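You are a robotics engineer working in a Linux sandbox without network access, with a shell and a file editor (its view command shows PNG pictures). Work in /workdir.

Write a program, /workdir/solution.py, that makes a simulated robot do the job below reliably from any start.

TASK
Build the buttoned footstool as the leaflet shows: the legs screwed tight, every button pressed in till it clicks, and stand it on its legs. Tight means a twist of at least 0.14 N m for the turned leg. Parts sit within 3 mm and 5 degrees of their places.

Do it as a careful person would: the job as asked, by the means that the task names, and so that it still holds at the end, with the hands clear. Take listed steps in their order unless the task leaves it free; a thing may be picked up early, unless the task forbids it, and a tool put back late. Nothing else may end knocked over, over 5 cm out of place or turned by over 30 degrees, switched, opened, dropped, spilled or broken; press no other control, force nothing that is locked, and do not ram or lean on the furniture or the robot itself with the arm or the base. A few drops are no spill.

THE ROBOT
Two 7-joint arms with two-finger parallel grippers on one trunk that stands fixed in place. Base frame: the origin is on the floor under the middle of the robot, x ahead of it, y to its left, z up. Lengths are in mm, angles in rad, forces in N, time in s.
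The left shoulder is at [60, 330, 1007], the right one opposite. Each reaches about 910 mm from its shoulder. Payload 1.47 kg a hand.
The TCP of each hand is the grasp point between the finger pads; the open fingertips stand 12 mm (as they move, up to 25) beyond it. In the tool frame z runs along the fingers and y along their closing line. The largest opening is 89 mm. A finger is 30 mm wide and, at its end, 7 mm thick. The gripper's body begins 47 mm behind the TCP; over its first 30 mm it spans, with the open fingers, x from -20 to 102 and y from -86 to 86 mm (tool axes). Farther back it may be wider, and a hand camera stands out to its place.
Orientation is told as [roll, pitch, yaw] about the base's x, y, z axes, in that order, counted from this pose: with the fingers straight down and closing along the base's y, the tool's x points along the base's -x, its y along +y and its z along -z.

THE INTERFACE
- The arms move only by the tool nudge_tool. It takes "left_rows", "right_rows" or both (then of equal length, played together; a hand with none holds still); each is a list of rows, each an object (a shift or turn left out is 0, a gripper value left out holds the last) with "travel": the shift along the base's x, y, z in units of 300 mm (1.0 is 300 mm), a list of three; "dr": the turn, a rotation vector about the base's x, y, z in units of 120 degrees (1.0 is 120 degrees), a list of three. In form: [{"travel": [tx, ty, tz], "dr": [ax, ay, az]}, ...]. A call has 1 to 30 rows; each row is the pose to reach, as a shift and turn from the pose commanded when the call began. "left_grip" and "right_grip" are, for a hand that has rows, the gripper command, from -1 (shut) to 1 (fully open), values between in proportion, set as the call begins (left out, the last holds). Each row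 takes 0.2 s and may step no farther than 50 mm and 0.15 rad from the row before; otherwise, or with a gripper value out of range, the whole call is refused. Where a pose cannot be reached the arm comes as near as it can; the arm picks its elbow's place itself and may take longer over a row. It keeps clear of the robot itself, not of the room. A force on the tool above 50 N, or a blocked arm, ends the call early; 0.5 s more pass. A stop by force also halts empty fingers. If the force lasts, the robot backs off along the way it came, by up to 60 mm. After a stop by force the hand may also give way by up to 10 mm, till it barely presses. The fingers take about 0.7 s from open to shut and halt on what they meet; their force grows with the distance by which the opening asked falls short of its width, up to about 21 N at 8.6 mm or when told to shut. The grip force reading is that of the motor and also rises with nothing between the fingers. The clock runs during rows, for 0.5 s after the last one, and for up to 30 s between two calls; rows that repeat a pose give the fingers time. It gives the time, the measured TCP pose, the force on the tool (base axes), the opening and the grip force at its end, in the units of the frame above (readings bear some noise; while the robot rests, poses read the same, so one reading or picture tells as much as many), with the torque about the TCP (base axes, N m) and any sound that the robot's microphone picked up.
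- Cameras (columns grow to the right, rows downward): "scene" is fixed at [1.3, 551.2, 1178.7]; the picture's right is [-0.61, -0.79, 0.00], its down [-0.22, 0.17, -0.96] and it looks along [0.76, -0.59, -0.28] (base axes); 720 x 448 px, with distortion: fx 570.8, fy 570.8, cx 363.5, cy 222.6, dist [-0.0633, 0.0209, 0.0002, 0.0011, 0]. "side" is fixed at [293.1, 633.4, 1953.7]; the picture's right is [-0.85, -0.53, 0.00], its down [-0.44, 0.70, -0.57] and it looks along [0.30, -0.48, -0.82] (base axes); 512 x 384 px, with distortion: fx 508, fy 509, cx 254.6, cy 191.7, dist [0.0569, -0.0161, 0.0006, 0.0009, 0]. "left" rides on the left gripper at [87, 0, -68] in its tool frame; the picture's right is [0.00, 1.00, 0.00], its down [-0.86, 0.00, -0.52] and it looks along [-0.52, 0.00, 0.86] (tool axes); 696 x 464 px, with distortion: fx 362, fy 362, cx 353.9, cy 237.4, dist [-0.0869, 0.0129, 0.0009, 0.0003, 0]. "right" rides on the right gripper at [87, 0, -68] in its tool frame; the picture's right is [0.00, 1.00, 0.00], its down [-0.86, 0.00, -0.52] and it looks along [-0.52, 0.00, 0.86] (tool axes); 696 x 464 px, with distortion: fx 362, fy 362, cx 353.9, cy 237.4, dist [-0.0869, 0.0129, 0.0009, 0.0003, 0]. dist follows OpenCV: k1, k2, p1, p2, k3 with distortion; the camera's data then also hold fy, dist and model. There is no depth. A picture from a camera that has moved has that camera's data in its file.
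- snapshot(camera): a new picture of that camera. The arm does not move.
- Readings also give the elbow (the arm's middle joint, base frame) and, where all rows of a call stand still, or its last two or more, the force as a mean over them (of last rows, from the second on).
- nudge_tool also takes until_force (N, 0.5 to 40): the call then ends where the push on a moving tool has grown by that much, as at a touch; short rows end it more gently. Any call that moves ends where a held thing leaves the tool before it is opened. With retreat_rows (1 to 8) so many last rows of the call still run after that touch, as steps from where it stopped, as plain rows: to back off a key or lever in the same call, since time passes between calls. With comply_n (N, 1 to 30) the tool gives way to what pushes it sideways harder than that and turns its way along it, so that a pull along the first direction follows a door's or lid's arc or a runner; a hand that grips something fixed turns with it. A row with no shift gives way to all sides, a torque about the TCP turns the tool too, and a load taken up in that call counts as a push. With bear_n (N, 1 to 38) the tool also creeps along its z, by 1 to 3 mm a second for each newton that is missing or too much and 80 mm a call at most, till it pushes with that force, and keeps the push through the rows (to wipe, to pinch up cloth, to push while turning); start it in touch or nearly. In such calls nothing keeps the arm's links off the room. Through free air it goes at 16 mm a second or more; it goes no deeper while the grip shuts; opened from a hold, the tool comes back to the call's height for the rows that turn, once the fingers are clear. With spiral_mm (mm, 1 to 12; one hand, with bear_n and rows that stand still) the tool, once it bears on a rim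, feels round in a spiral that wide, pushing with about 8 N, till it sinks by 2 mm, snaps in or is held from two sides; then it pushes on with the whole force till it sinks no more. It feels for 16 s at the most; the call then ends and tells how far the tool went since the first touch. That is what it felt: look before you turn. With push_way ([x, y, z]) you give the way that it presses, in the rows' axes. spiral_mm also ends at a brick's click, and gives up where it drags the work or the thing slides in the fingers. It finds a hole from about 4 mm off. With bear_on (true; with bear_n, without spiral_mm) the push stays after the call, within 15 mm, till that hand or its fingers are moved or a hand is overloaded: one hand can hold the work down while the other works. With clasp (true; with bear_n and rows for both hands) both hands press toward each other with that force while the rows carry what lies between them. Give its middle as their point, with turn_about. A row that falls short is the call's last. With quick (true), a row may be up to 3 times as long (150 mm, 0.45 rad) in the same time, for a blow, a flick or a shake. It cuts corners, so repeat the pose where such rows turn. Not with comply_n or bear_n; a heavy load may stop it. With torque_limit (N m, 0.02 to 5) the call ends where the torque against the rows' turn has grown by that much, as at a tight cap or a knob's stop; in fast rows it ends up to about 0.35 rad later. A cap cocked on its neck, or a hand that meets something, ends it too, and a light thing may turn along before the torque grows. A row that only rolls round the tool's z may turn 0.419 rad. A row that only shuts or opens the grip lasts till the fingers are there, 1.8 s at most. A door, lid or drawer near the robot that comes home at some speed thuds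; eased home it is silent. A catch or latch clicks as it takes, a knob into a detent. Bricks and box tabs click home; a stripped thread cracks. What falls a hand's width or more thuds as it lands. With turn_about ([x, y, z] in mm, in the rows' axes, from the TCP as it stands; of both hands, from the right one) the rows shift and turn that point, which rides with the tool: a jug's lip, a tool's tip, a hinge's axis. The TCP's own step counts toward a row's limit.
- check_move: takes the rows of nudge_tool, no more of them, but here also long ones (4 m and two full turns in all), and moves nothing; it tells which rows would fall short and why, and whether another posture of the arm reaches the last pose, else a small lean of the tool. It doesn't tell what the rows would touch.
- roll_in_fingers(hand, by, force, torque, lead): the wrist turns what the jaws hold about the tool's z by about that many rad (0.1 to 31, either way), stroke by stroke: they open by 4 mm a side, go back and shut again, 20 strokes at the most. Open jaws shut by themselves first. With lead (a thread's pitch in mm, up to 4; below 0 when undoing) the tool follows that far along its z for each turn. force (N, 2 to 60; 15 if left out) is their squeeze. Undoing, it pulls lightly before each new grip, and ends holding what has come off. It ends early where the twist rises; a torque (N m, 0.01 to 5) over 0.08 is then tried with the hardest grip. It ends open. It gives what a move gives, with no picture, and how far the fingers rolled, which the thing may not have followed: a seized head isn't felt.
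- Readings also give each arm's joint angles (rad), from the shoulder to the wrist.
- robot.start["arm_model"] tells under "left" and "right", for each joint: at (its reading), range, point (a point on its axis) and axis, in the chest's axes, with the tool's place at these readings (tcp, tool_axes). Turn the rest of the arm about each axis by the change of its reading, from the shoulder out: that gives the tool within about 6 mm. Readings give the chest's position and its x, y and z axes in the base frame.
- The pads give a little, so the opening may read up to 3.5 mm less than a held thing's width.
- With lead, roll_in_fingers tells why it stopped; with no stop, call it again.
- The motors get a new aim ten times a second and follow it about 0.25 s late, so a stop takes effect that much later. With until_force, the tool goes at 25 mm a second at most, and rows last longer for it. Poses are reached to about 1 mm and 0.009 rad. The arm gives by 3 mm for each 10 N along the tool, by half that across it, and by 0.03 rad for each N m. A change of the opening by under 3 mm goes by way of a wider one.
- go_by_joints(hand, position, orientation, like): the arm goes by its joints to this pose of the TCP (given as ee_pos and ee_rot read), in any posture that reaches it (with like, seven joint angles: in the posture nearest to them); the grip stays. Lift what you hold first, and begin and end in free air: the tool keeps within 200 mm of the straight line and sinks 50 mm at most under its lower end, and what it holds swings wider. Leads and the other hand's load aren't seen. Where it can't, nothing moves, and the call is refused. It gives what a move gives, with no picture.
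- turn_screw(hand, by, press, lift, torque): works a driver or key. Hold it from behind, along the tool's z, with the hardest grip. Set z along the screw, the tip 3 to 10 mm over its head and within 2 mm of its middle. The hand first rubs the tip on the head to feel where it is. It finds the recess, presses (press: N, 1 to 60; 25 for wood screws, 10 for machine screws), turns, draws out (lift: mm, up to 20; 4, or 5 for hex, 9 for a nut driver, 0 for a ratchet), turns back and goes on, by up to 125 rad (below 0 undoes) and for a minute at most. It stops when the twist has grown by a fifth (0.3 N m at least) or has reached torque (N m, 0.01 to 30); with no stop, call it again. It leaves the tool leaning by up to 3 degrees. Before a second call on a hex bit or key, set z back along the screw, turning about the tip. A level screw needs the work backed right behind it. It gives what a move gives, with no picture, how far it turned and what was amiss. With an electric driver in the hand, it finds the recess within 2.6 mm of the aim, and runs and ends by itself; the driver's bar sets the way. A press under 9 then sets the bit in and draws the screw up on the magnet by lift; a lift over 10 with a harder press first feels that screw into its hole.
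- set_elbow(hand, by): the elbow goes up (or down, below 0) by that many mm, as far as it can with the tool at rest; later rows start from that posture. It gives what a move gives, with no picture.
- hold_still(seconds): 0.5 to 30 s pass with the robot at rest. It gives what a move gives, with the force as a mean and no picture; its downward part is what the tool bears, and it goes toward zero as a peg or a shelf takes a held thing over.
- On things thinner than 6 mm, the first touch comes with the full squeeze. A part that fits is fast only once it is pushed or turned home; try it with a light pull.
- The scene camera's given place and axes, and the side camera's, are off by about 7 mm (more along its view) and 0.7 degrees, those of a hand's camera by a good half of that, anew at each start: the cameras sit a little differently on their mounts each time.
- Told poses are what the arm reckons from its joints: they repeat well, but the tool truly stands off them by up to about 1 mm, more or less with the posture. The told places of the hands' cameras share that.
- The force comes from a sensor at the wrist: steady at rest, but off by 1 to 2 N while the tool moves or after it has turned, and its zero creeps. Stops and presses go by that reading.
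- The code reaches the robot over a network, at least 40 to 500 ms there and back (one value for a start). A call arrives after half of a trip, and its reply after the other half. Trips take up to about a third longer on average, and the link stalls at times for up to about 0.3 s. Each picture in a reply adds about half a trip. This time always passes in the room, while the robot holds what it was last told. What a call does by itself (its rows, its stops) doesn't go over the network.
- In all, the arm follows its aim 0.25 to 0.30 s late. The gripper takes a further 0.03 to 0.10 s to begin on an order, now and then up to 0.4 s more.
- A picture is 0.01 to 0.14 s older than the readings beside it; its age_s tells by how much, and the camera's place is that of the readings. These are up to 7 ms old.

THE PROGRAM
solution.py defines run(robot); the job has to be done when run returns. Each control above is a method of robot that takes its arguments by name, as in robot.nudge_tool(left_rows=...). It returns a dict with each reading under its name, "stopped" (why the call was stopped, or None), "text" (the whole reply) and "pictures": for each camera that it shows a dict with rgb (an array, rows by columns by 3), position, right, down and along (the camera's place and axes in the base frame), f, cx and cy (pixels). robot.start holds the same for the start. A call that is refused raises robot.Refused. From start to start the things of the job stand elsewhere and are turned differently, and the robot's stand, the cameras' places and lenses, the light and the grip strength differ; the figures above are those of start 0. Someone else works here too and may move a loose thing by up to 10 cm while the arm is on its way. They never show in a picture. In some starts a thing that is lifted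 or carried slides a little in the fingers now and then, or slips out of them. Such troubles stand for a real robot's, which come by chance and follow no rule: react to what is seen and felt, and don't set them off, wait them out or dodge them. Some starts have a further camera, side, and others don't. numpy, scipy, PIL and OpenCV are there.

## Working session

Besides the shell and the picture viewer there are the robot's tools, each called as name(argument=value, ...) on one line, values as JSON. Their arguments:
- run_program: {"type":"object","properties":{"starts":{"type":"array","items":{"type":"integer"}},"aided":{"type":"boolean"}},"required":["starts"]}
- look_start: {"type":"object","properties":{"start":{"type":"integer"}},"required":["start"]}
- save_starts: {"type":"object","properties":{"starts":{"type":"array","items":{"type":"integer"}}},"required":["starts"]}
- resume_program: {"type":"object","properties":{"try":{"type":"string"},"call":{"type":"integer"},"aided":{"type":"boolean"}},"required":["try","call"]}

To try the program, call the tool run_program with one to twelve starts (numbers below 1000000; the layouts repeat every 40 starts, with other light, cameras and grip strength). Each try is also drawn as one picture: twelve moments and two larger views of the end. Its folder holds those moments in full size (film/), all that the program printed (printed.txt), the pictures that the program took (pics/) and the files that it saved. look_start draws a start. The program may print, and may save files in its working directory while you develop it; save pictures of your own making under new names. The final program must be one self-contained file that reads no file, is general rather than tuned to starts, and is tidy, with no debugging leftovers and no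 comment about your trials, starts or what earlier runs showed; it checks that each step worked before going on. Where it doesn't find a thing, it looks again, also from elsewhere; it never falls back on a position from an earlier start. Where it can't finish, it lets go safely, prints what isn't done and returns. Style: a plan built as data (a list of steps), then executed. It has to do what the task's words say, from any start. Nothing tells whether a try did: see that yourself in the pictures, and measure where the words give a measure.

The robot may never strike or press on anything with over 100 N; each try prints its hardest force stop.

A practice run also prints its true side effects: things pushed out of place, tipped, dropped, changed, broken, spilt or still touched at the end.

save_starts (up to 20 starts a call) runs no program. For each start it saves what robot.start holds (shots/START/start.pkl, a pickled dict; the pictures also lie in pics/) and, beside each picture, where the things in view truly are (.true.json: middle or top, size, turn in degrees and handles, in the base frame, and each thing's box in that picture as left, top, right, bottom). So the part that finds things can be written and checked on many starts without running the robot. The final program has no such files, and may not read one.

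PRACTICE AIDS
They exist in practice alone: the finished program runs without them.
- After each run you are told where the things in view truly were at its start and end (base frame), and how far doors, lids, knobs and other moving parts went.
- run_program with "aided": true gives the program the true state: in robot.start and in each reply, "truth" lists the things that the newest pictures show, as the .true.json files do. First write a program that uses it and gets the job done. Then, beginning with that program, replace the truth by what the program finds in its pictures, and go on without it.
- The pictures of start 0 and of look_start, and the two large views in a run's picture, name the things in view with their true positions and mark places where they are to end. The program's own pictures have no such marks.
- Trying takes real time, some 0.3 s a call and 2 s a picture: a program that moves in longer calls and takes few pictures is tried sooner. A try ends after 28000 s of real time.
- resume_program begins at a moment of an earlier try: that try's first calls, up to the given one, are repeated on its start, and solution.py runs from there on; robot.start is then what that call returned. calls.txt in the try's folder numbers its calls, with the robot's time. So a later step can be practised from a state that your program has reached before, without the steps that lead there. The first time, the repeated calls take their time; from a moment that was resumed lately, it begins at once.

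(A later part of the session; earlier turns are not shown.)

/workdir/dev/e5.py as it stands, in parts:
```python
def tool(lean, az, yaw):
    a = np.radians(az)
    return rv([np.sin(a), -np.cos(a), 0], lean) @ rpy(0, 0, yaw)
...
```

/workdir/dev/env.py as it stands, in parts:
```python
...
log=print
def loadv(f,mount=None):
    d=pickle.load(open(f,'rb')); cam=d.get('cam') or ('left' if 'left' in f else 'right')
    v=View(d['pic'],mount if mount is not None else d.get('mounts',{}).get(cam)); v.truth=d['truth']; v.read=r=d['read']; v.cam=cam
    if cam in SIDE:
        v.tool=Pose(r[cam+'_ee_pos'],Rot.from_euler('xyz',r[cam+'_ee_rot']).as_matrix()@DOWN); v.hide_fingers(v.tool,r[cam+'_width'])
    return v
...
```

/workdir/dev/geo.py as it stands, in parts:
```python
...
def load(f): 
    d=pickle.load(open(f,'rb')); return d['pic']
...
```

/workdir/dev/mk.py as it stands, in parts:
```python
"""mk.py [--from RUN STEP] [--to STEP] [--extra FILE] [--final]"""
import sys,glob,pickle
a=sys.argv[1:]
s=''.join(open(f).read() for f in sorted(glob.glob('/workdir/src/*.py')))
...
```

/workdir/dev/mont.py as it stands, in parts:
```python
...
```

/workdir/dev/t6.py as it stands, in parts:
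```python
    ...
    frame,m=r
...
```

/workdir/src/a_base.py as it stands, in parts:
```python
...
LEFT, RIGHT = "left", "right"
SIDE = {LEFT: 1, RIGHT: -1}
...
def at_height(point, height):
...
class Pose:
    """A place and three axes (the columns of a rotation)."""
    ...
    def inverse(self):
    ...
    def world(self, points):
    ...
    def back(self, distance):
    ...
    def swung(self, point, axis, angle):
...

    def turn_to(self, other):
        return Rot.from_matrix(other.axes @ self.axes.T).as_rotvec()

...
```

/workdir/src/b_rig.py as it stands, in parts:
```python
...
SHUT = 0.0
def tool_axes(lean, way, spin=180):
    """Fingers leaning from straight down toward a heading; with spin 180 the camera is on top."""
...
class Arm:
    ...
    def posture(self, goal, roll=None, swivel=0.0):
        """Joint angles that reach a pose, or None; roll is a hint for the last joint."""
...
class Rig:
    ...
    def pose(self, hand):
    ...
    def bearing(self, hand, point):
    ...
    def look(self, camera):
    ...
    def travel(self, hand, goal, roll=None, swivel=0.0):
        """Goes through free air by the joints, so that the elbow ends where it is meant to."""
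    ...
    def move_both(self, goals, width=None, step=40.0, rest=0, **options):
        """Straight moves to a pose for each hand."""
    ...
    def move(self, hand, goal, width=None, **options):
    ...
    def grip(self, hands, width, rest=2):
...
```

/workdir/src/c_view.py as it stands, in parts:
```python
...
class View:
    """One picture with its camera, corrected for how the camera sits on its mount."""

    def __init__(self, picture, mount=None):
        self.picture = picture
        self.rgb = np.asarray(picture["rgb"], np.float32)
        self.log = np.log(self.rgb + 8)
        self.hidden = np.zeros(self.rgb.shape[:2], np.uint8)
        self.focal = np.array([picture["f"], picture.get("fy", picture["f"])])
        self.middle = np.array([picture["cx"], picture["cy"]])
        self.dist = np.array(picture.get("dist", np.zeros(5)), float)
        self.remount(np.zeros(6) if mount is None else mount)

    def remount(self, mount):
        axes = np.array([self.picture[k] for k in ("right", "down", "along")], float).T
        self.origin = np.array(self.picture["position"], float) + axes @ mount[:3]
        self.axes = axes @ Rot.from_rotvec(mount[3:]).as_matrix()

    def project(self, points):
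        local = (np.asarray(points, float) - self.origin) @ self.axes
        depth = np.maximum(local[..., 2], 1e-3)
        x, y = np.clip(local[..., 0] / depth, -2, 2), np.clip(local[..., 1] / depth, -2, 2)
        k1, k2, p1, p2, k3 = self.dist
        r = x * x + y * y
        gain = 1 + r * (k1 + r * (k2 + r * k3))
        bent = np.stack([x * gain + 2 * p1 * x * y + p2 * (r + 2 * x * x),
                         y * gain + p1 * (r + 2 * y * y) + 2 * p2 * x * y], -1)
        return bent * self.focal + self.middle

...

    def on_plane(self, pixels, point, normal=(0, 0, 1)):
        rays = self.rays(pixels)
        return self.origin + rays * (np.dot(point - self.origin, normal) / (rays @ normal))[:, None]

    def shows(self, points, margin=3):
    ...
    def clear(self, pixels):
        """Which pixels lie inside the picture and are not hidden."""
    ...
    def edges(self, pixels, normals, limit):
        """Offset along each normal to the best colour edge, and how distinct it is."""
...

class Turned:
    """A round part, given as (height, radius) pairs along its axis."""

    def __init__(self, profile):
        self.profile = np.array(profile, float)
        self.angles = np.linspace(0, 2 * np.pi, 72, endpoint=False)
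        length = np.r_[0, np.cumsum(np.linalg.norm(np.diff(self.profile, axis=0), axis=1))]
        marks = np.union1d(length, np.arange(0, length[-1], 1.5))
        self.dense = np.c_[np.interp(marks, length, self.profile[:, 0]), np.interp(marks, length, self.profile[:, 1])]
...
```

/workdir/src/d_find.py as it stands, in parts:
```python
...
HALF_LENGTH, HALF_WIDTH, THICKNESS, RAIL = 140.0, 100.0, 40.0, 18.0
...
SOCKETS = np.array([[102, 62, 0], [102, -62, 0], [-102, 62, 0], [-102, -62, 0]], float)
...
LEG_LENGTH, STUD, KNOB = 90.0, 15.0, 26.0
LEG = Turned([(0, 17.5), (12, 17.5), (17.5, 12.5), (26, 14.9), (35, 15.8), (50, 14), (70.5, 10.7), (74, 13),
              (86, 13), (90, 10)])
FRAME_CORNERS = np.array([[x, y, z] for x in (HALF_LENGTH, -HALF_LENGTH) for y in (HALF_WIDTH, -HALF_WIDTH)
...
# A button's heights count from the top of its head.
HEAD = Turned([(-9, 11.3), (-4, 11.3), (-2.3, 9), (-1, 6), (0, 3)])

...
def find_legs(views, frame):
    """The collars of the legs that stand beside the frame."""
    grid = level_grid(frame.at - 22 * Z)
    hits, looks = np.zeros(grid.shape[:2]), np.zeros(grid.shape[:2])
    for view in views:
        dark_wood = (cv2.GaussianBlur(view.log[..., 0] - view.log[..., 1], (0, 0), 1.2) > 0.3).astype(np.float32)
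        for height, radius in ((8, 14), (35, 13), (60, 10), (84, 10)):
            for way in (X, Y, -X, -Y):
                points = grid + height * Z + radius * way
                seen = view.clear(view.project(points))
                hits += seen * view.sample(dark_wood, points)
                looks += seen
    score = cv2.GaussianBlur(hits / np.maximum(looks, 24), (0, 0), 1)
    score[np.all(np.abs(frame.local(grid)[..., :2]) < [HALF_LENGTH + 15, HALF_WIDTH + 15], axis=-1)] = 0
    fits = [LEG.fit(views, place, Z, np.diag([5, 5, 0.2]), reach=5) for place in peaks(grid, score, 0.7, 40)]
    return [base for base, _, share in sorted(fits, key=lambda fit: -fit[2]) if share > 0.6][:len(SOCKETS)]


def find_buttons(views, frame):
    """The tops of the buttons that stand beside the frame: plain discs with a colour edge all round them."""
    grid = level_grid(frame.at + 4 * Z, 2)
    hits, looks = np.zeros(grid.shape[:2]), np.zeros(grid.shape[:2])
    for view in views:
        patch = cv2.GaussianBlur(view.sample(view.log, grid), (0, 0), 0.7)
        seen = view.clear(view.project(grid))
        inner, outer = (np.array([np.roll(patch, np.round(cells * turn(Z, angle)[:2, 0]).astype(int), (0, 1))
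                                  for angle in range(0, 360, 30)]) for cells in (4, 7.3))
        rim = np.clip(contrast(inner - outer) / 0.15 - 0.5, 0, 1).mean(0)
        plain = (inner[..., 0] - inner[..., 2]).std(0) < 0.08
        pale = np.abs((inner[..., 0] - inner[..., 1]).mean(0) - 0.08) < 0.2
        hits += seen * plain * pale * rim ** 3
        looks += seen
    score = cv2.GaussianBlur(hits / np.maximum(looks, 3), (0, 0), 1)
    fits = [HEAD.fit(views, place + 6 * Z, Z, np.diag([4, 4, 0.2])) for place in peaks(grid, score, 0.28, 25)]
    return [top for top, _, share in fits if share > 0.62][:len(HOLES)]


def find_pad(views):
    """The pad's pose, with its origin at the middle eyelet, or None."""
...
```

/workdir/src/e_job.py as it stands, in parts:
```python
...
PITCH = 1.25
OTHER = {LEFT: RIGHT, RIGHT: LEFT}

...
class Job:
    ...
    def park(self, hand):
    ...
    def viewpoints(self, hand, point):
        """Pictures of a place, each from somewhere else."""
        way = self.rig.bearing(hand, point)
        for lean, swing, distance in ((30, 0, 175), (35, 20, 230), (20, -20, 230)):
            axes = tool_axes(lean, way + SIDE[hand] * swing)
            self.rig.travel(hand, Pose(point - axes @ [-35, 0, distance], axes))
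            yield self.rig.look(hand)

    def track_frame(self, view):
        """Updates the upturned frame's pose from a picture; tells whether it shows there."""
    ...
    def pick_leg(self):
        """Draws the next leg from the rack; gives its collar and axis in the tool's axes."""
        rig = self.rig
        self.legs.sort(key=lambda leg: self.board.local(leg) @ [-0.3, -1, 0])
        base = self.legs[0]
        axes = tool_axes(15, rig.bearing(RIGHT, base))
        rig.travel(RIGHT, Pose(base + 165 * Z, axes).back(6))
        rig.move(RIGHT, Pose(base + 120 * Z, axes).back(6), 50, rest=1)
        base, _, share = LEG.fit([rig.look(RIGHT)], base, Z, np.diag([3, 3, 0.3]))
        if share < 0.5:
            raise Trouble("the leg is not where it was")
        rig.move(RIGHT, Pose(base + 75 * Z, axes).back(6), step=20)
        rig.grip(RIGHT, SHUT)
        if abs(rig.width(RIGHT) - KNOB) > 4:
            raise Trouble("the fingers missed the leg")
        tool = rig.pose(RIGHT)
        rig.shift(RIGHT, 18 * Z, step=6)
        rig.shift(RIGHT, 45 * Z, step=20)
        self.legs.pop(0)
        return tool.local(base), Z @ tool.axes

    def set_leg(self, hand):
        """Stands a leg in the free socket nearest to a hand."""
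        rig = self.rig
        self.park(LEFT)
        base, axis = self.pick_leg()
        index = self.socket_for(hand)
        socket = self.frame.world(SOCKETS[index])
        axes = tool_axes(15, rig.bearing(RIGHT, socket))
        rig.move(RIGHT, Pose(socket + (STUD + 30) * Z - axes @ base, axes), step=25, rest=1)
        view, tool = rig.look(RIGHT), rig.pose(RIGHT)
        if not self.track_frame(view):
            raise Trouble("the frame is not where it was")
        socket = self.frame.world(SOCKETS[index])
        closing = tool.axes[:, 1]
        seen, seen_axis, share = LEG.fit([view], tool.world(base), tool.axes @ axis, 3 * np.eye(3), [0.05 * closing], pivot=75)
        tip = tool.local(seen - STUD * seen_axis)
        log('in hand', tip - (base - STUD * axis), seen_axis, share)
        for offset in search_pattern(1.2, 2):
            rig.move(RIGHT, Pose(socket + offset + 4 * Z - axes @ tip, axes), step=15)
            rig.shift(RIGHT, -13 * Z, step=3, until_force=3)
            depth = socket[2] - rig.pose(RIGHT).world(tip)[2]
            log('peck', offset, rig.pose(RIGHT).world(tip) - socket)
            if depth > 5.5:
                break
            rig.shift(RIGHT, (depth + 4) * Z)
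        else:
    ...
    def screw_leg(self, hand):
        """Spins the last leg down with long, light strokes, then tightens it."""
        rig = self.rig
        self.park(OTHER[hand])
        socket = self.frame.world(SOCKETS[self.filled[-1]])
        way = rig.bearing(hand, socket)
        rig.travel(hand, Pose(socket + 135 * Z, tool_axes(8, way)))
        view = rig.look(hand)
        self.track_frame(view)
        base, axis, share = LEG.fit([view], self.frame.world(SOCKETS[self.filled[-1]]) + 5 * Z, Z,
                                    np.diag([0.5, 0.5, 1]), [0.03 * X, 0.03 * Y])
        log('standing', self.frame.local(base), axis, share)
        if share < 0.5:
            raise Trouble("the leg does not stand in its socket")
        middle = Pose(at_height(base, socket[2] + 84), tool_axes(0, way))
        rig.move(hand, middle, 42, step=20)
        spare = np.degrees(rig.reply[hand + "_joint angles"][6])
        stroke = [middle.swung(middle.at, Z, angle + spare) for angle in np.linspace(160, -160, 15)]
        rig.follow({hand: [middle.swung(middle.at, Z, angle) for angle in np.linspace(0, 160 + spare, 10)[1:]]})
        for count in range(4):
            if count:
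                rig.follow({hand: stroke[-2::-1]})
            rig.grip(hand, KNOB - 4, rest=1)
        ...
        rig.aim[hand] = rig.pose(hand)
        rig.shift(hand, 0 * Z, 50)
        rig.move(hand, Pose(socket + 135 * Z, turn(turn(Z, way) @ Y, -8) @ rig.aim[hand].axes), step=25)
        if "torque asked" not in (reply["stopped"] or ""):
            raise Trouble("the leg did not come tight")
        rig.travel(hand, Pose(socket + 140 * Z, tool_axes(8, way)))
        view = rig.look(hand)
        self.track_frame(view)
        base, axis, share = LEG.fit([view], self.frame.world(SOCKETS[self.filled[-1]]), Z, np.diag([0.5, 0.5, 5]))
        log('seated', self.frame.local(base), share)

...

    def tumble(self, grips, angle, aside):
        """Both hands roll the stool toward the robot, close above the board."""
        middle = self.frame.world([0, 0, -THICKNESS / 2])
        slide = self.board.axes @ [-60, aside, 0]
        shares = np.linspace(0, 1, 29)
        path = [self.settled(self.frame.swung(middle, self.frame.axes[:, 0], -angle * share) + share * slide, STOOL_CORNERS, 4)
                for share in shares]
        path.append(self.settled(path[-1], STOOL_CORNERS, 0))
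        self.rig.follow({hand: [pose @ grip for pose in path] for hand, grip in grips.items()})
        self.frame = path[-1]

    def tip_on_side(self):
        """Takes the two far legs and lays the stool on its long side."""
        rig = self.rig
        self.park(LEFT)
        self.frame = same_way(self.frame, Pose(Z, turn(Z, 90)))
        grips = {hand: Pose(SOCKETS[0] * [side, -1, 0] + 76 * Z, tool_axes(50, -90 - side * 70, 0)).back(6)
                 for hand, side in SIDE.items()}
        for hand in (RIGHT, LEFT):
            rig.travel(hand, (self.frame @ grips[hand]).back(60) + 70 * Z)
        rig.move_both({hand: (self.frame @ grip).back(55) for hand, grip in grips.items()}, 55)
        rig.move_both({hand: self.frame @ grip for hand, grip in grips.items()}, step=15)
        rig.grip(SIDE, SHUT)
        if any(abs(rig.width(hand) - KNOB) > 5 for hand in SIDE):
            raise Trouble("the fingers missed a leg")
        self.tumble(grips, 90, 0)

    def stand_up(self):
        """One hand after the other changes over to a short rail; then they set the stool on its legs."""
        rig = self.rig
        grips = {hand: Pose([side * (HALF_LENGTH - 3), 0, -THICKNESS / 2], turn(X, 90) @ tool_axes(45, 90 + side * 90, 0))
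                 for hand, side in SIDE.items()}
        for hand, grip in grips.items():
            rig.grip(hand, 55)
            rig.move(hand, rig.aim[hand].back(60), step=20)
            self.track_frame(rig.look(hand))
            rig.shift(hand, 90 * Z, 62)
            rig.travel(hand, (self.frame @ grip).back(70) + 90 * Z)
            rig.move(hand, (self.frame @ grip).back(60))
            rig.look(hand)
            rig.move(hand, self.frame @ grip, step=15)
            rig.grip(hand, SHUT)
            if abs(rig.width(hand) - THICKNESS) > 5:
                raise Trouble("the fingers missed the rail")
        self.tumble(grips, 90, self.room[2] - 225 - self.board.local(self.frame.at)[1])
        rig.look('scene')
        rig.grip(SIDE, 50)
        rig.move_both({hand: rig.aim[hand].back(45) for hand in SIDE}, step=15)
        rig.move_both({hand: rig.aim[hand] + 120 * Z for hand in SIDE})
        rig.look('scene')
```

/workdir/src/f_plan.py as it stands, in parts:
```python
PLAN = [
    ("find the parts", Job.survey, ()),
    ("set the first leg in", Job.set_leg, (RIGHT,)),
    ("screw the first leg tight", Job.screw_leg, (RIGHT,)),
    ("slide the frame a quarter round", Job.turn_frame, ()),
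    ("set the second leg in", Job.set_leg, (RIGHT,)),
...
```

View /workdir/my/m1.png

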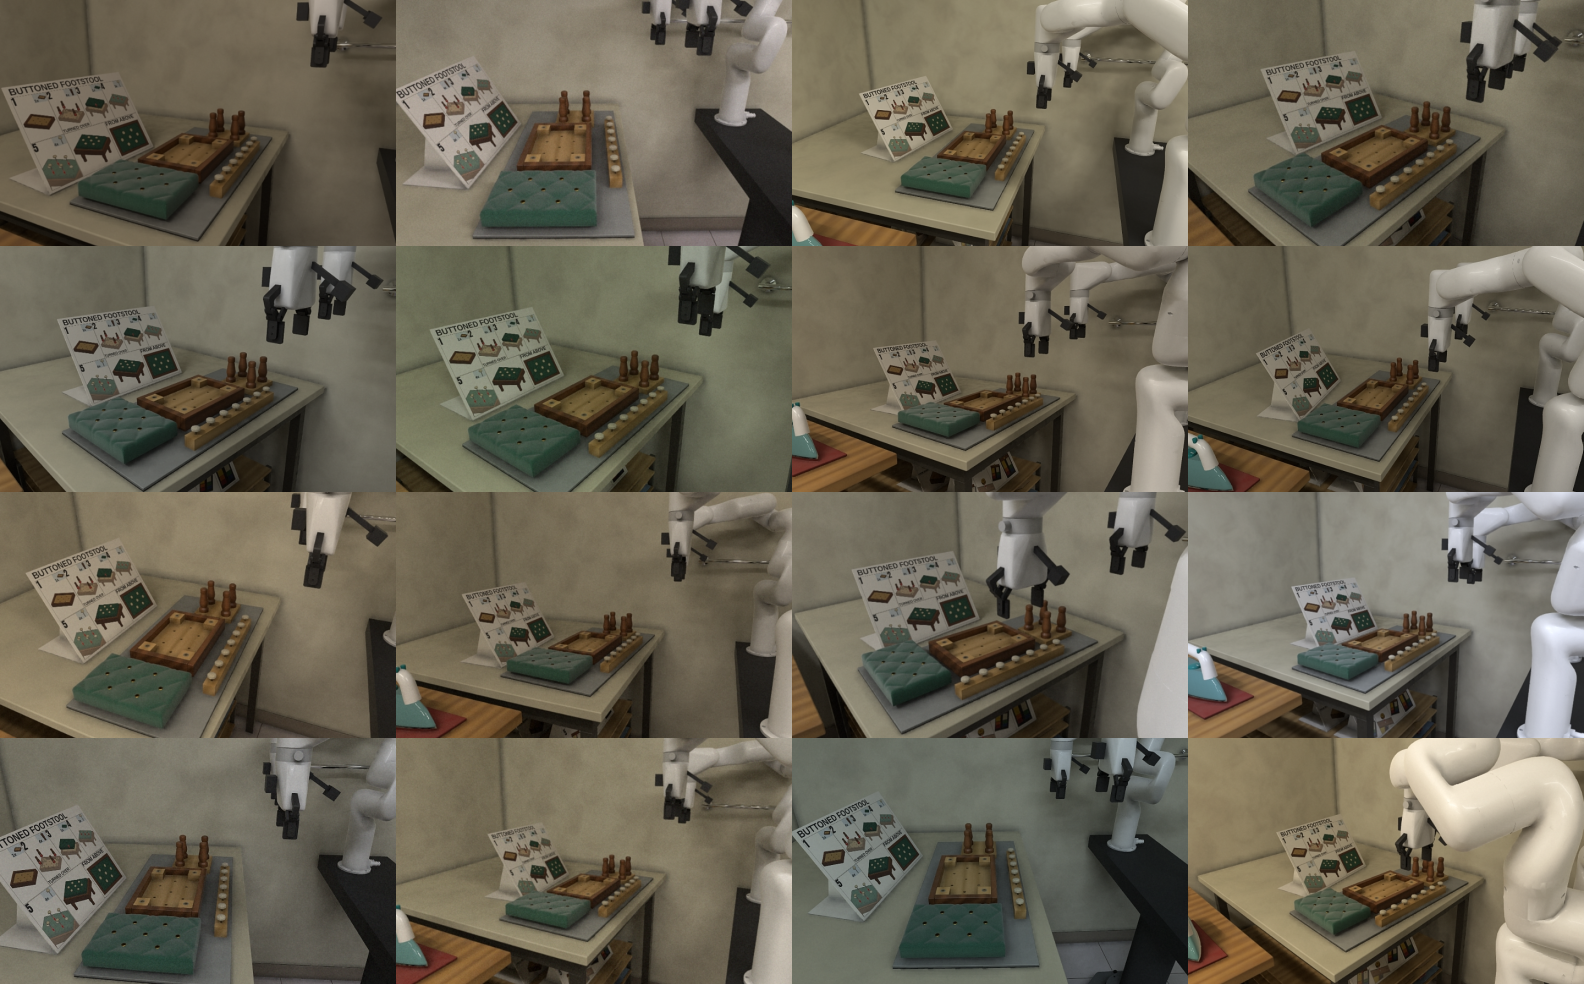

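```bash
cd /workdir
python3 - <<'EOF'
s=open('src/c_view.py').read()
a=s.index('class Turned:')
s=s[:a]+'''class Solid:
    """A part's shape: stacks of rings, of which each two neighbours span a convex piece."""

    def __init__(self, *stacks):
        self.stacks = stacks
        self.pieces = [np.vstack(pair) for stack in stacks for pair in zip(stack, stack[1:])]
        self.surface = np.vstack([np.linspace(a, b, 2 + int(np.linalg.norm(a[0] - b[0]) / 1.5)).reshape(-1, 3)
                                  for stack in stacks for a, b in zip(stack, stack[1:])])

    def outline(self, view, pose):
        """Pixels along the silhouette, their outward normals and the surface points behind them."""
        pieces = [view.project(pose.world(piece)) for piece in self.pieces]
        corner = np.vstack(pieces).min(0) - 2
        size = np.vstack(pieces).max(0) + 2 - corner
        zoom = min(6, 2000 / size.max())
        mask = np.zeros((size[::-1] * zoom).astype(int), np.uint8)
        for piece in pieces:
            cv2.fillConvexPoly(mask, cv2.convexHull(np.round((piece - corner) * zoom * 16).astype(np.int32)), 1, shift=4)
        line = max(cv2.findContours(mask, cv2.RETR_EXTERNAL, cv2.CHAIN_APPROX_NONE)[0], key=len)[:, 0]
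        line = gaussian_filter1d(line / zoom + corner, 4, axis=0, mode="wrap")
        along = (np.roll(line, -4, 0) - np.roll(line, 4, 0))[::int(2 * zoom) + 1]
        pixels = line[::int(2 * zoom) + 1]
        normals = np.c_[-along[:, 1], along[:, 0]] / (np.linalg.norm(along, axis=1)[:, None] + 1e-9)
        surface = pose.world(self.surface)
        return pixels, normals, surface[cKDTree(view.project(surface)).query(pixels)[1]]

    def fit(self, views, pose, shift, tilt=(), pivot=(0, 0, 0), reach=4.0):
        """Moves the part onto the edges in the views.

        shift and tilt list the ways in which it may move and turn about the pivot, each as long as is likely.
        Returns its pose and the share of the outline that lies on an edge.
        """
        shift, tilt = np.reshape(shift, (-1, 3)), np.reshape(tilt, (-1, 3))
        amounts = np.zeros(len(shift) + len(tilt))
        share = 0.0

        def placed():
            axes = Rot.from_rotvec(amounts[len(shift):] @ tilt).as_matrix() @ pose.axes
            return Pose(pose.world(pivot) + amounts[:len(shift)] @ shift - axes @ pivot, axes)

        for span in reach * np.array([1, 1, 0.7, 0.5, 0.3, 0.2, 0.2]):
            now = placed()
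            centre = now.world(pivot)
            slopes, offsets, weights, limits = [], [], [], []
            for view in views:
                if not view.shows(centre, -150):
                    continue
                pixels, normals, points = self.outline(view, now)
                seen = view.clear(pixels)
                if seen.sum() < 8:
                    continue
                pixels, normals, points = pixels[seen], normals[seen], points[seen]
                limit = max(2.5, span * view.focal[0] / np.linalg.norm(centre - view.origin))
                offset, weight = view.edges(pixels, normals, limit)
                motions = list(shift) + [np.cross(way, points - centre) for way in tilt]
                here = view.project(points)
                slopes.append(np.array([((view.project(points + 0.01 * m) - here) * normals).sum(1) * 100
                                        for m in motions]).T)
                offsets.append(offset)
                weights.append(weight)
                limits.append(np.full(len(offset), limit))
            if not slopes:
                return pose, 0.0
            slope, offset, weight, limit = map(np.concatenate, (slopes, offsets, weights, limits))
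            change = np.zeros(len(amounts))
            for width in (1, 0.5, 0.3, 0.3):
                trust = 0.15 * weight / (1 + ((offset - slope @ change) / (width * limit)) ** 2)
                change = np.linalg.solve((slope.T * trust) @ slope + np.eye(len(amounts)),
                                         (slope.T * trust) @ offset - amounts)
            amounts += change
            share = np.mean((np.abs(offset - slope @ change) < 1.5) & (weight > 0.3))
        return placed(), share


def turned(profile):
    """The rings of a round part, from (height, radius) pairs."""
    angles = np.linspace(0, 2 * np.pi, 72, endpoint=False)
    return np.array([np.c_[radius * np.cos(angles), radius * np.sin(angles), np.full(72, height)]
                     for height, radius in profile])


def slab(half_length, half_width, *heights):
    """The rings of a box."""
    corners = np.array([[1, 1, 0], [-1, 1, 0], [-1, -1, 0], [1, -1, 0], [1, 1, 0]]) * [half_length, half_width, 0]
    ring = np.vstack([np.linspace(a, b, 60) for a, b in zip(corners, corners[1:])])
    return np.array([ring + height * Z for height in heights])


'''
# undistort pictures once, so that straight edges are straight
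old=s[s.index("    def __init__(self, picture"):s.index("    def remount")]
s=s.replace(old,'''    def __init__(self, picture, mount=None):
        self.picture = picture
        self.focal = np.array([picture["f"], picture.get("fy", picture["f"])])
        self.middle = np.array([picture["cx"], picture["cy"]])
        lens = np.array([[self.focal[0], 0, self.middle[0]], [0, self.focal[1], self.middle[1]], [0, 0, 1]])
        raw = np.asarray(picture["rgb"], np.float32)
        maps = cv2.initUndistortRectifyMap(lens, np.array(picture.get("dist", np.zeros(5)), float), None, lens,
                                           raw.shape[1::-1], cv2.CV_32FC1)
        self.rgb = cv2.remap(raw, *maps, cv2.INTER_LINEAR, borderMode=cv2.BORDER_REPLICATE)
        self.log = np.log(self.rgb + 8)
        self.hidden = np.zeros(raw.shape[:2], np.uint8)
        self.remount(np.zeros(6) if mount is None else mount)

''')
old=s[s.index("    def project"):s.index("    def on_plane")]
s=s.replace(old,'''    def project(self, points):
        local = (np.asarray(points, float) - self.origin) @ self.axes
        return np.clip(local[..., :2] / np.maximum(local[..., 2:], 1e-3), -8, 8) * self.focal + self.middle

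    def rays(self, pixels):
        return np.c_[(pixels - self.middle) / self.focal, np.ones(len(pixels))] @ self.axes.T

''')
s=s.replace('"""One picture with its camera, corrected for how the camera sits on its mount."""','"""One picture with its camera, corrected for the lens and for how the camera sits on its mount."""')
open('src/c_view.py','w').write(s)

s=open('src/d_find.py').read()
s=s.replace('''LEG = Turned([(0, 17.5), (12, 17.5), (17.5, 12.5), (26, 14.9), (35, 15.8), (50, 14), (70.5, 10.7), (74, 13),
              (86, 13), (90, 10)])''','''LEG = Solid(turned([(0, 17.5), (12, 17.5), (17.5, 12.5), (26, 14.9), (35, 15.8), (50, 14), (70.5, 10.7), (74, 13),
                    (86, 13), (90, 10)]))
STOOL = Solid(slab(HALF_LENGTH, HALF_WIDTH, -THICKNESS, 0), *(LEG.stacks[0] + socket for socket in SOCKETS))''')
s=s.replace("HEAD = Turned([(-9, 11.3), (-4, 11.3), (-2.3, 9), (-1, 6), (0, 3)])","HEAD = Solid(turned([(-9, 11.3), (-4, 11.3), (-2.3, 9), (-1, 6), (0, 3)]))")
s=s.replace("LEG.fit(views, place, Z, np.diag","LEG.fit(views, Pose(place), np.diag").replace("[base for base, _, share in sorted(fits, key=lambda fit: -fit[2])","[leg.at for leg, share in sorted(fits, key=lambda fit: -fit[1])")
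s=s.replace("HEAD.fit(views, place + 6 * Z, Z,","HEAD.fit(views, Pose(place + 6 * Z),").replace("[top for top, _, share in fits","[head.at for head, share in fits")
open('src/d_find.py','w').write(s)

s=open('src/e_job.py').read()
s=s.replace('''        base, _, share = LEG.fit([rig.look(RIGHT)], base, Z, np.diag([3, 3, 0.3]))''','''        leg, share = LEG.fit([rig.look(RIGHT)], Pose(base), np.diag([3, 3, 0.3]))''')
s=s.replace("Pose(base + 75 * Z, axes)","Pose(leg.at + 75 * Z, axes)").replace("return tool.local(base), Z @ tool.axes","return tool.inverse() @ leg")
s=s.replace("gives its collar and axis in the tool's axes","gives its pose in the hand")
s=s.replace("base, axis = self.pick_leg()","held = self.pick_leg()").replace("* Z - axes @ base, axes)","* Z - axes @ held.at, axes)")
a=s.index("        closing = tool.axes[:, 1]"); b=s.index("        for offset in search_pattern")
s=s[:a]+'''        leg, share = LEG.fit([view], tool @ held, 3 * np.eye(3), [0.05 * tool.axes[:, 1]], pivot=75 * Z)
        tip = tool.local(leg.world(-STUD * Z))
        log('in hand', tip - held.world(-STUD * Z), leg.axes[:, 2], share)
'''+s[b:]
s=s.replace('''        base, axis, share = LEG.fit([view], self.frame.world(SOCKETS[self.filled[-1]]) + 5 * Z, Z,
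                                    np.diag([0.5, 0.5, 1]), [0.03 * X, 0.03 * Y])
        log('standing', self.frame.local(base), axis, share)''','''        leg, share = LEG.fit([view], self.frame @ Pose(SOCKETS[self.filled[-1]] + 5 * Z),
                             np.diag([0.5, 0.5, 1]), [0.03 * X, 0.03 * Y])
        log('standing', self.frame.local(leg.at), leg.axes[:, 2], share)''').replace("at_height(base, socket[2] + 84)","at_height(leg.at, socket[2] + 84)")
s=s.replace('''        base, axis, share = LEG.fit([view], self.frame.world(SOCKETS[self.filled[-1]]), Z, np.diag([0.5, 0.5, 5]))
        log('seated', self.frame.local(base), share)''','''        leg, share = LEG.fit([view], self.frame @ Pose(SOCKETS[self.filled[-1]]), np.diag([0.5, 0.5, 5]))
        log('seated', self.frame.local(leg.at), share)''')
s=s.replace("rig.travel(hand, (self.frame @ grips[hand]).back(60) + 70 * Z)","rig.travel(hand, (self.frame @ grips[hand]).back(60) + 70 * Z, swivel=TUCK[hand])")
s=s.replace("rig.travel(hand, (self.frame @ grip).back(70) + 90 * Z)","rig.travel(hand, (self.frame @ grip).back(70) + [-50, 0, 90], swivel=TUCK[hand])")
s=s.replace("OTHER = {","TUCK = {LEFT: 0.0, RIGHT: -0.6}\nOTHER = {")
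s=s.replace('''            self.track_frame(rig.look(hand))
            rig.shift(hand, 90 * Z, 62)''','''            seen, share = STOOL.fit([rig.look(hand)], self.frame, np.diag([4, 4, 1]), 0.02 * np.eye(3), reach=8)
            log('side', seen.at, seen.at - self.frame.at, np.degrees(self.frame.turn_to(seen)), share)
            rig.shift(hand, 90 * Z, 62)''')
open('src/e_job.py','w').write(s)
EOF
python3 dev/t6.py | grep -v pad | sed 's/np.float64//g'
cat > dev/t8.py <<'EOF'
exec(open('dev/env.py').read())
st=pickle.load(open('runs/010_start15/state_12.pkl','rb')); fr=Pose(*st['job']['frame'][1:])
print(fr.at)
vs=[loadv(f'runs/010_start15/v{n}.pkl') for n in (216,220,225,229)]
for v in vs:
    t=time.time()
    for d in ([0,0,0],[4,-5,0]):
        seen,share=STOOL.fit([v], fr+d, np.diag([4, 4, 1]), 0.02 * np.eye(3), reach=8)
        print(seen.at, np.degrees(fr.turn_to(seen)), share,time.time()-t)
EOF
python3 dev/t8.py
cat > dev/x1.py <<'EOF'
def x_top(self):
    rig=self.rig
    self.park(RIGHT)
    top=self.frame.world(-40*Z)
    for v in self.viewpoints(LEFT, top): pass
    ax=tool_axes(15,rig.bearing(LEFT,top))
    for p in (self.frame.world([80,-30,-40]), self.frame.world([60,-91,-40])):
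        ax=tool_axes(0,0)
        rig.travel(LEFT,Pose(p+60*Z,ax)); rig.move(LEFT,Pose(p+32*Z,ax),SHUT)
        rig.shift(LEFT,-25*Z,step=2,until_force=3); log('probe',rig.pose(LEFT).at-25*Z)
        rig.shift(LEFT,40*Z)
    rig.shift(LEFT,60*Z)
    for v in self.viewpoints(LEFT, self.pad.at): log(find_pad([v]) and find_pad([v]).at)
    e=self.pad.at+[-121,0,-36]
    rig.travel(LEFT,Pose(e+[-150,20,170],tool_axes(65,0,90)),swivel=0.7)
    rig.move(LEFT,Pose(e+[-150,20,60],tool_axes(65,0,90)),50)
    rig.look(LEFT)
    rig.shift(LEFT,110*Z)
PLAN.append(('x',x_top,()))
EOF
python3 dev/mk.py --from runs/009_start15 11 --extra dev/x1.py
```

```text
runs/008_start0/v003.pkl 7 [(1.0), (0.8), (1.3), (1.2), (0.8), (1.0), (1.3)] 1.6168544292449951
runs/008_start1/v003.pkl 7 [(1.7), (1.8), (1.8), (1.7), (2.2), (1.5), (1.9)] 1.5426676273345947
runs/008_start5/v003.pkl 7 [(0.3), (0.5), (0.3), (0.6), (0.3), (0.1), (0.4)] 1.686279296875
runs/008_start12/v003.pkl 7 [(1.1), (1.4), (0.9), (1.0), (1.6), (1.3), (1.7)] 1.6769778728485107
runs/007_start2/left0.pkl 7 [(0.4), (0.8), (0.4), (0.2), (1.0), (0.7), (0.2)] 2.133216142654419
runs/007_start6/left0.pkl 7 [(1.1), (1.8), (1.5), (1.4), (1.2), (1.0), (1.7)] 2.2889859676361084
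runs/007_start10/left0.pkl 7 [(1.5), (1.8), (1.5), (1.6), (1.1), (1.0), (1.8)] 1.932802677154541
runs/007_start15/left0.pkl 7 [(1.8), (1.4), (1.2), (1.6), (1.7), (1.6), (1.1)] 2.128326892852783
[701.42  -0.38 869.56]
[701.92  -0.58 869.52] [0.09 0.87 0.74] 0.9766081871345029 0.11950039863586426
[701.93  -0.65 869.53] [0.09 0.86 0.74] 0.9844054580896686 0.2347581386566162
[699.42  -3.69 869.88] [ 0.18  0.21 -0.3 ] 0.763668430335097 0.11177921295166016
[699.84  -3.59 869.88] [ 0.15  0.21 -0.12] 0.7526501766784452 0.22114872932434082
[702.09  -0.32 869.05] [ 0.22  0.76 -0.15] 0.8944337811900192 0.11876106262207031
[702.11  -0.46 868.84] [ 0.09  0.8  -0.18] 0.9210019267822736 0.2292182445526123
[701.42   1.22 869.18] [0.22 0.28 0.22] 0.9592833876221498 0.11307144165039062
[701.52   1.11 869.19] [0.2  0.28 0.17] 0.9625407166123778 0.23491263389587402
resume runs/009_start15 call 207
```

resume_program(try="runs/009_start15", call=207, aided=true)

```text
start 15: the program crashed; ended at 578 s after 35 calls; force stops 0; side effects: none; picture: runs/011_start15/film.png
truly, at the start (base frame, mm): footstool frame middle [746.0, -34.0, 789.0], turned -93.0 degrees; stool pad middle [770.0, 225.0, 799.0], turned -3.0 degrees; turned leg middle [651.0, -314.0, 824.0], turned -93.0 degrees; turned leg middle [655.0, -239.0, 824.0], turned -93.0 degrees; turned leg middle [736.0, -319.0, 824.0], turned -93.0 degrees; turned leg middle [740.0, -244.0, 824.0], turned -93.0 degrees; covered button middle [594.0, 142.0, 794.0], turned -93.0 degrees; covered button middle [591.0, 86.0, 794.0], turned -93.0 degrees; covered button middle [588.0, 30.0, 794.0], turned -93.0 degrees; covered button middle [585.0, -26.0, 794.0], turned -93.0 degrees; covered button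 middle [582.0, -82.0, 794.0], turned -93.0 degrees; covered button middle [579.0, -138.0, 794.0], turned -93.0 degrees; covered button middle [576.0, -194.0, 794.0], turned -93.0 degrees; grey job board middle [726.0, -33.0, 779.0], turned -93.0 degrees
truly, at the end (base frame, mm): footstool frame middle [710.0, -67.0, 879.0], turned 86.0 degrees; stool pad middle [770.0, 225.0, 799.0], turned -7.0 degrees; turned leg middle [765.0, -173.0, 821.0], turned -114.0 degrees; turned leg middle [641.0, -165.0, 821.0], turned 161.0 degrees; turned leg middle [779.0, 30.0, 821.0], turned -128.0 degrees; turned leg middle [656.0, 39.0, 821.0], turned 75.0 degrees; covered button middle [594.0, 142.0, 794.0], turned -93.0 degrees; covered button middle [591.0, 86.0, 794.0], turned -93.0 degrees; covered button middle [588.0, 30.0, 794.0], turned -93.0 degrees; covered button middle [585.0, -26.0, 794.0], turned -93.0 degrees; covered button middle [582.0, -82.0, 794.0], turned -93.0 degrees; covered button middle [579.0, -138.0, 794.0], turned -93.0 degrees; covered button middle [576.0, -194.0, 794.0], turned -93.0 degrees; grey job board middle [726.0, -33.0, 779.0], turned -93.0 degrees
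Traceback (most recent call last):
  File "solution.py", line 899, in run
    step(job, *arguments)
    ~~~~^^^^^^^^^^^^^^^^^
  File "solution.py", line 983, in go
    try: r = step(job, *a)
             ~~~~^^^^^^^^^
  File "solution.py", line 906, in x_top
    for v in self.viewpoints(LEFT, top): pass
             ~~~~~~~~~~~~~~~^^^^^^^^^^^
  File "solution.py", line 680, in viewpoints
    self.rig.travel(hand, Pose(point - axes @ [-35, 0, distance], axes))
    ~~~~~~~~~~~~~~~^^^^^^^^^^^^^^^^^^^^^^^^^^^^^^^^^^^^^^^^^^^^^^^^^^^^^
  File "solution.py", line 184, in travel
    raise Trouble(f"the {hand} hand cannot reach {goal.at.round()}")
<run_path>.Trouble: the left hand cannot reach [ 680.  -31. 1128.]
```

```bash
cd /workdir; sed -n '/^231/,$p' runs/011_start15/log.txt | grep -v "TRUE turned" | cut -c1-170; grep -E "^2(08|13|23|27) .* R " runs/011_start15/log.txt | cut -c1-170; python3 dev/mont.py my/m1.png 2 1 0 $(ls runs/011_start15/pics/*.png | tail -4)
```

```text
231 nudge R t 553.4 [711.6, -138.6, 870.4] F [-0.6, 0.1, 0.6] T [-0.07, -0.36, -0.11] w 40.0 g 21.2 q [0.4, 0.8, -0.4, 1.4, 1.2, 1.3, 1.1] ey -265
232 nudge L t 560.3 [719.2, 70.4, 879.4] F [1.5, 0.8, -1.8] T [0.16, 0.07, 0.01] w 40.0 g 20.3 q [-0.2, 0.8, 0.4, 1.8, 2.3, 0.9, -1.3] ey 351
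232 nudge R t 560.3 [698.7, -203.0, 879.5] F [0.8, -0.2, -3.1] T [-0.3, 0.06, 0.0] w 40.0 g 20.9 q [0.3, 0.6, -0.3, 2.1, 2.4, 1.3, -1.1] ey -289
233 snap scene
      TRUE footstool frame (710.0, -67.0, 879.0) 86.0 0 [859.0, 900.0]
234 nudge L t 563.0 [718.5, 70.2, 880.0] F [1.0, 0.2, 0.0] T [0.04, -0.06, -0.1] w 49.6 g 0.1 q [-0.2, 0.8, 0.4, 1.8, 2.3, 0.9, -1.3] ey 351
234 nudge R t 563.0 [698.7, -203.2, 879.2] F [1.2, 0.0, 1.4] T [-0.14, 0.15, 0.1] w 49.6 g 0.0 q [0.3, 0.6, -0.3, 2.1, 2.4, 1.3, -1.1] ey -289
235 nudge L t 565.3 [689.2, 104.1, 880.8] F [1.0, -1.0, 2.9] T [0.12, 0.07, -0.06] w 49.2 g 0.1 q [-0.3, 0.7, 0.4, 2.0, 2.2, 1.0, -1.3] ey 366
235 nudge R t 565.3 [664.5, -232.9, 879.5] F [1.2, -0.2, 1.5] T [-0.15, 0.15, 0.13] w 49.6 g 0.0 q [0.2, 0.6, -0.4, 2.2, 2.4, 1.4, -1.2] ey -302
236 nudge L t 566.9 [689.2, 104.6, 998.8] F [1.1, 0.8, 0.4] T [0.06, -0.03, -0.17] w 49.6 g 0.1 q [-0.3, 0.4, 0.5, 2.0, 2.2, 0.9, -1.1] ey 351
236 nudge R t 566.9 [664.7, -232.7, 999.7] F [1.0, -0.2, 1.5] T [-0.15, 0.14, 0.09] w 49.6 g 0.1 q [0.3, 0.2, -0.4, 2.2, 2.2, 1.2, -1.0] ey -317
237 snap scene
      TRUE stool pad (770.0, 225.0, 799.0) -7.0 0 [781.0, 817.0]
   # === STEP 13 x call 237 t 566.9 cpu 1
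238 go_by R t 571.0 [470.7, -270.2, 1020.6] F [-0.3, 0.0, -0.2] T [0.01, -0.04, 0.01] w 49.6 g 0.1 q [0.2, -0.2, -0.0, 2.1, -0.0, 1.2, -0.4] ey -332
239 go_by L t 574.8 [660.1, -36.2, 1068.8] F [1.8, 0.1, 0.3] T [0.0, 0.22, -0.02] w 49.6 g 0.0 q [0.6, 0.4, -0.0, 1.4, 0.0, 0.8, -0.0] ey 244
240 snap left
241 go_by L t 577.2 [607.2, -45.6, 1108.1] F [1.7, 0.5, 0.8] T [-0.05, 0.25, -0.02] w 49.6 g 0.1 q [0.7, 0.2, -0.0, 1.6, -0.4, 0.8, 0.6] ey 254
242 snap left
   # TROUBLE Trouble('the left hand cannot reach [ 680.  -31. 1128.]') ['go', 'x_top', 'viewpoints', 'travel']
208 go_by R t 505.6 [767.0, -155.2, 997.5] F [0.0, -0.5, 0.8] T [-0.07, 0.05, 0.04] w 50.0 g 0.0 q [0.4, 0.7, -0.5, 1.3, 1.3, 1.2, 1.5] ey -268
213 nudge R t 520.9 [614.3, -100.1, 931.1] F [-0.3, 0.1, 1.4] T [-0.27, 0.32, 0.1] w 26.0 g 20.5 q [0.6, 0.5, -0.4, 2.4, 2.7, 1.7, -1.0] ey -243
223 nudge R t 539.4 [614.3, -100.6, 929.8] F [1.2, 0.0, 1.6] T [-0.17, 0.1, 0.1] w 54.8 g 0.2 q [0.6, 0.5, -0.4, 2.3, 2.7, 1.7, -1.0] ey -243
227 go_by R t 546.7 [658.4, -187.4, 1008.9] F [-0.2, -0.4, 0.4] T [-0.01, -0.01, -0.01] w 61.6 g 0.0 q [0.4, 0.5, -0.6, 1.5, 1.1, 1.4, 1.2] ey -287
```

View /workdir/my/m1.png

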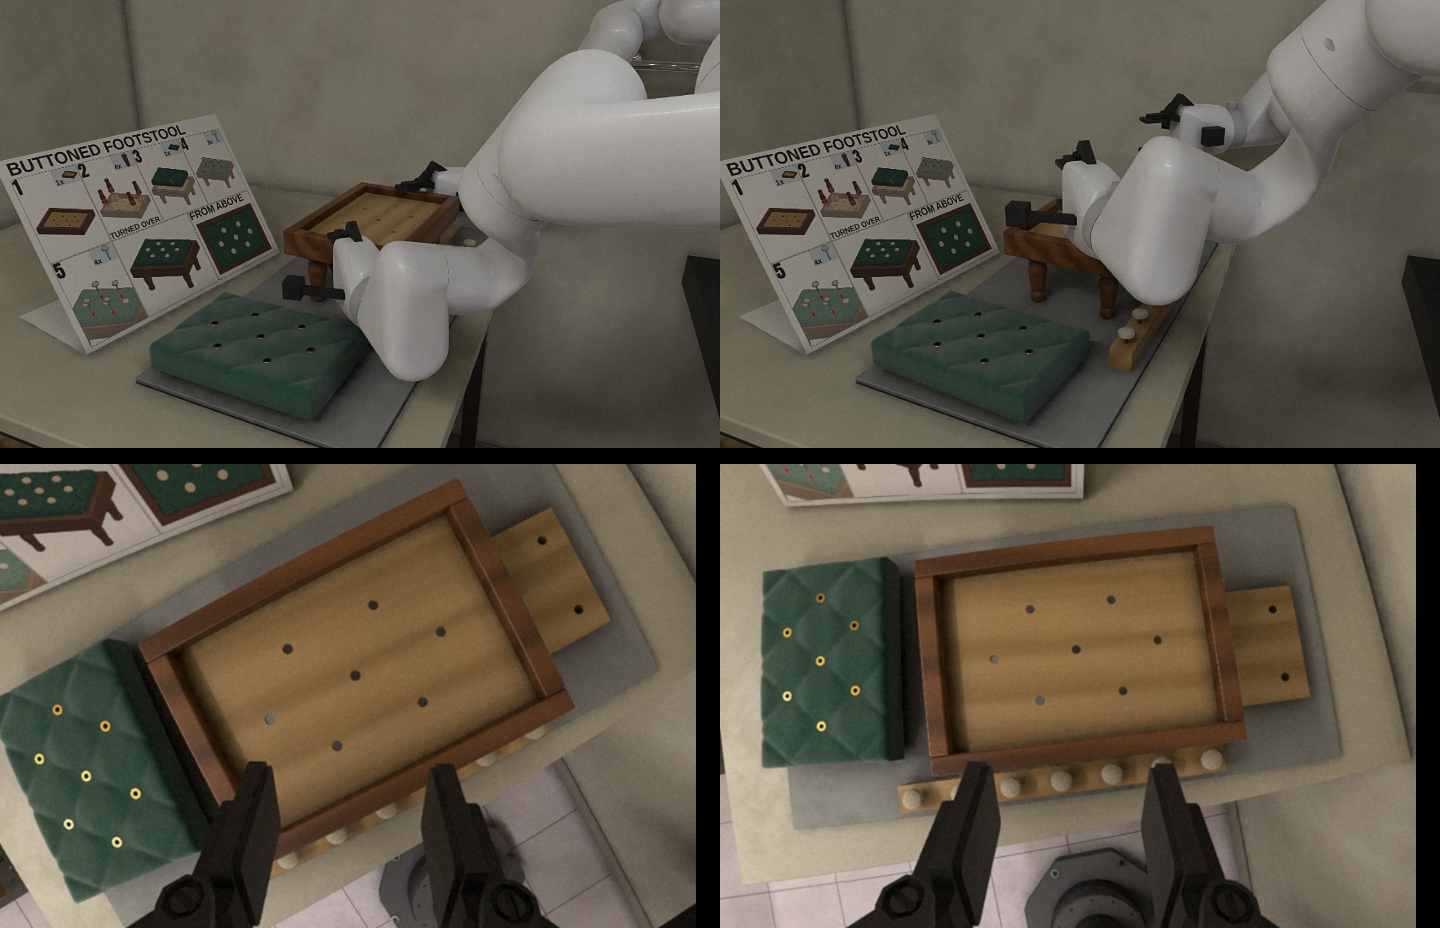

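```bash
cd /workdir && python3 - <<'EOF'
s=open('src/e_job.py').read()
s=s.replace('''            self.rig.travel(hand, Pose(point - axes @ [-35, 0, distance], axes))
            yield self.rig.look(hand)''','''            stand = Pose(point - axes @ [-35, 0, distance], axes)
            if self.rig.arms[hand].posture(stand) is not None:
                self.rig.travel(hand, stand)
                yield self.rig.look(hand)''').replace("(20, -20, 230)","(30, -20, 200)")
s=s.replace('''        rig.look('scene')
        rig.grip(SIDE, 50)
        rig.move_both({hand: rig.aim[hand].back(45) for hand in SIDE}, step=15)''','''        rig.grip(SIDE, 54)
        rig.move_both({hand: rig.aim[hand].back(46).dipped(16) + 3 * Z for hand in SIDE}, step=12)''')
s=s.replace('''    def tumble(self, grips, angle, aside):''','''    def tumble(self, grips, angle, place):''').replace("slide = self.board.axes @ [-60, aside, 0]","slide = self.board.world([*place, 0]) - middle")
s=s.replace("self.tumble(grips, 90, 0)","self.tumble(grips, 90, (self.room[0] + 110, self.board.local(self.frame.at)[1]))")
s=s.replace("self.tumble(grips, 90, self.room[2] - 225 - self.board.local(self.frame.at)[1])","self.tumble(grips, 90, (self.room[0] + 108, self.room[2] - 222))")
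open('src/e_job.py','w').write(s)
s=open('src/a_base.py').read()
s=s.replace('''    def turn_to(self''','''    def dipped(self, angle):
        return self.swung(self.at, np.cross(Z, self.axes[:, 2]), angle)

    def turn_to(self''')
open('src/a_base.py','w').write(s)
s=open('dev/x1.py').read()
s=s.replace("ax=tool_axes(0,0)","ax=tool_axes(8,-20)")
open('dev/x1.py','w').write(s)
EOF
python3 dev/mk.py --from runs/009_start15 11 --extra dev/x1.py
```

```text
resume runs/009_start15 call 207
```

resume_program(try="runs/009_start15", call=207, aided=true)

```text
start 15: the program ran to its end; ended at 615 s after 55 calls; force stops 0; side effects: none; picture: runs/012_start15/film.png
truly, at the start (base frame, mm): footstool frame middle [746.0, -34.0, 789.0], turned -93.0 degrees; stool pad middle [770.0, 225.0, 799.0], turned -3.0 degrees; turned leg middle [651.0, -314.0, 824.0], turned -93.0 degrees; turned leg middle [655.0, -239.0, 824.0], turned -93.0 degrees; turned leg middle [736.0, -319.0, 824.0], turned -93.0 degrees; turned leg middle [740.0, -244.0, 824.0], turned -93.0 degrees; covered button middle [594.0, 142.0, 794.0], turned -93.0 degrees; covered button middle [591.0, 86.0, 794.0], turned -93.0 degrees; covered button middle [588.0, 30.0, 794.0], turned -93.0 degrees; covered button middle [585.0, -26.0, 794.0], turned -93.0 degrees; covered button middle [582.0, -82.0, 794.0], turned -93.0 degrees; covered button middle [579.0, -138.0, 794.0], turned -93.0 degrees; covered button middle [576.0, -194.0, 794.0], turned -93.0 degrees; grey job board middle [726.0, -33.0, 779.0], turned -93.0 degrees
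truly, at the end (base frame, mm): footstool frame middle [715.0, -67.0, 879.0], turned 86.0 degrees; stool pad middle [770.0, 225.0, 799.0], turned -3.0 degrees; turned leg middle [769.0, -173.0, 821.0], turned -114.0 degrees; turned leg middle [646.0, -164.0, 821.0], turned 160.0 degrees; turned leg middle [785.0, 31.0, 821.0], turned -128.0 degrees; turned leg middle [661.0, 40.0, 821.0], turned 75.0 degrees; covered button middle [594.0, 142.0, 794.0], turned -93.0 degrees; covered button middle [591.0, 86.0, 794.0], turned -93.0 degrees; covered button middle [588.0, 30.0, 794.0], turned -93.0 degrees; covered button middle [585.0, -26.0, 794.0], turned -93.0 degrees; covered button middle [582.0, -82.0, 794.0], turned -93.0 degrees; covered button middle [579.0, -138.0, 794.0], turned -93.0 degrees; covered button middle [576.0, -194.0, 794.0], turned -93.0 degrees; grey job board middle [726.0, -33.0, 779.0], turned -93.0 degrees
```

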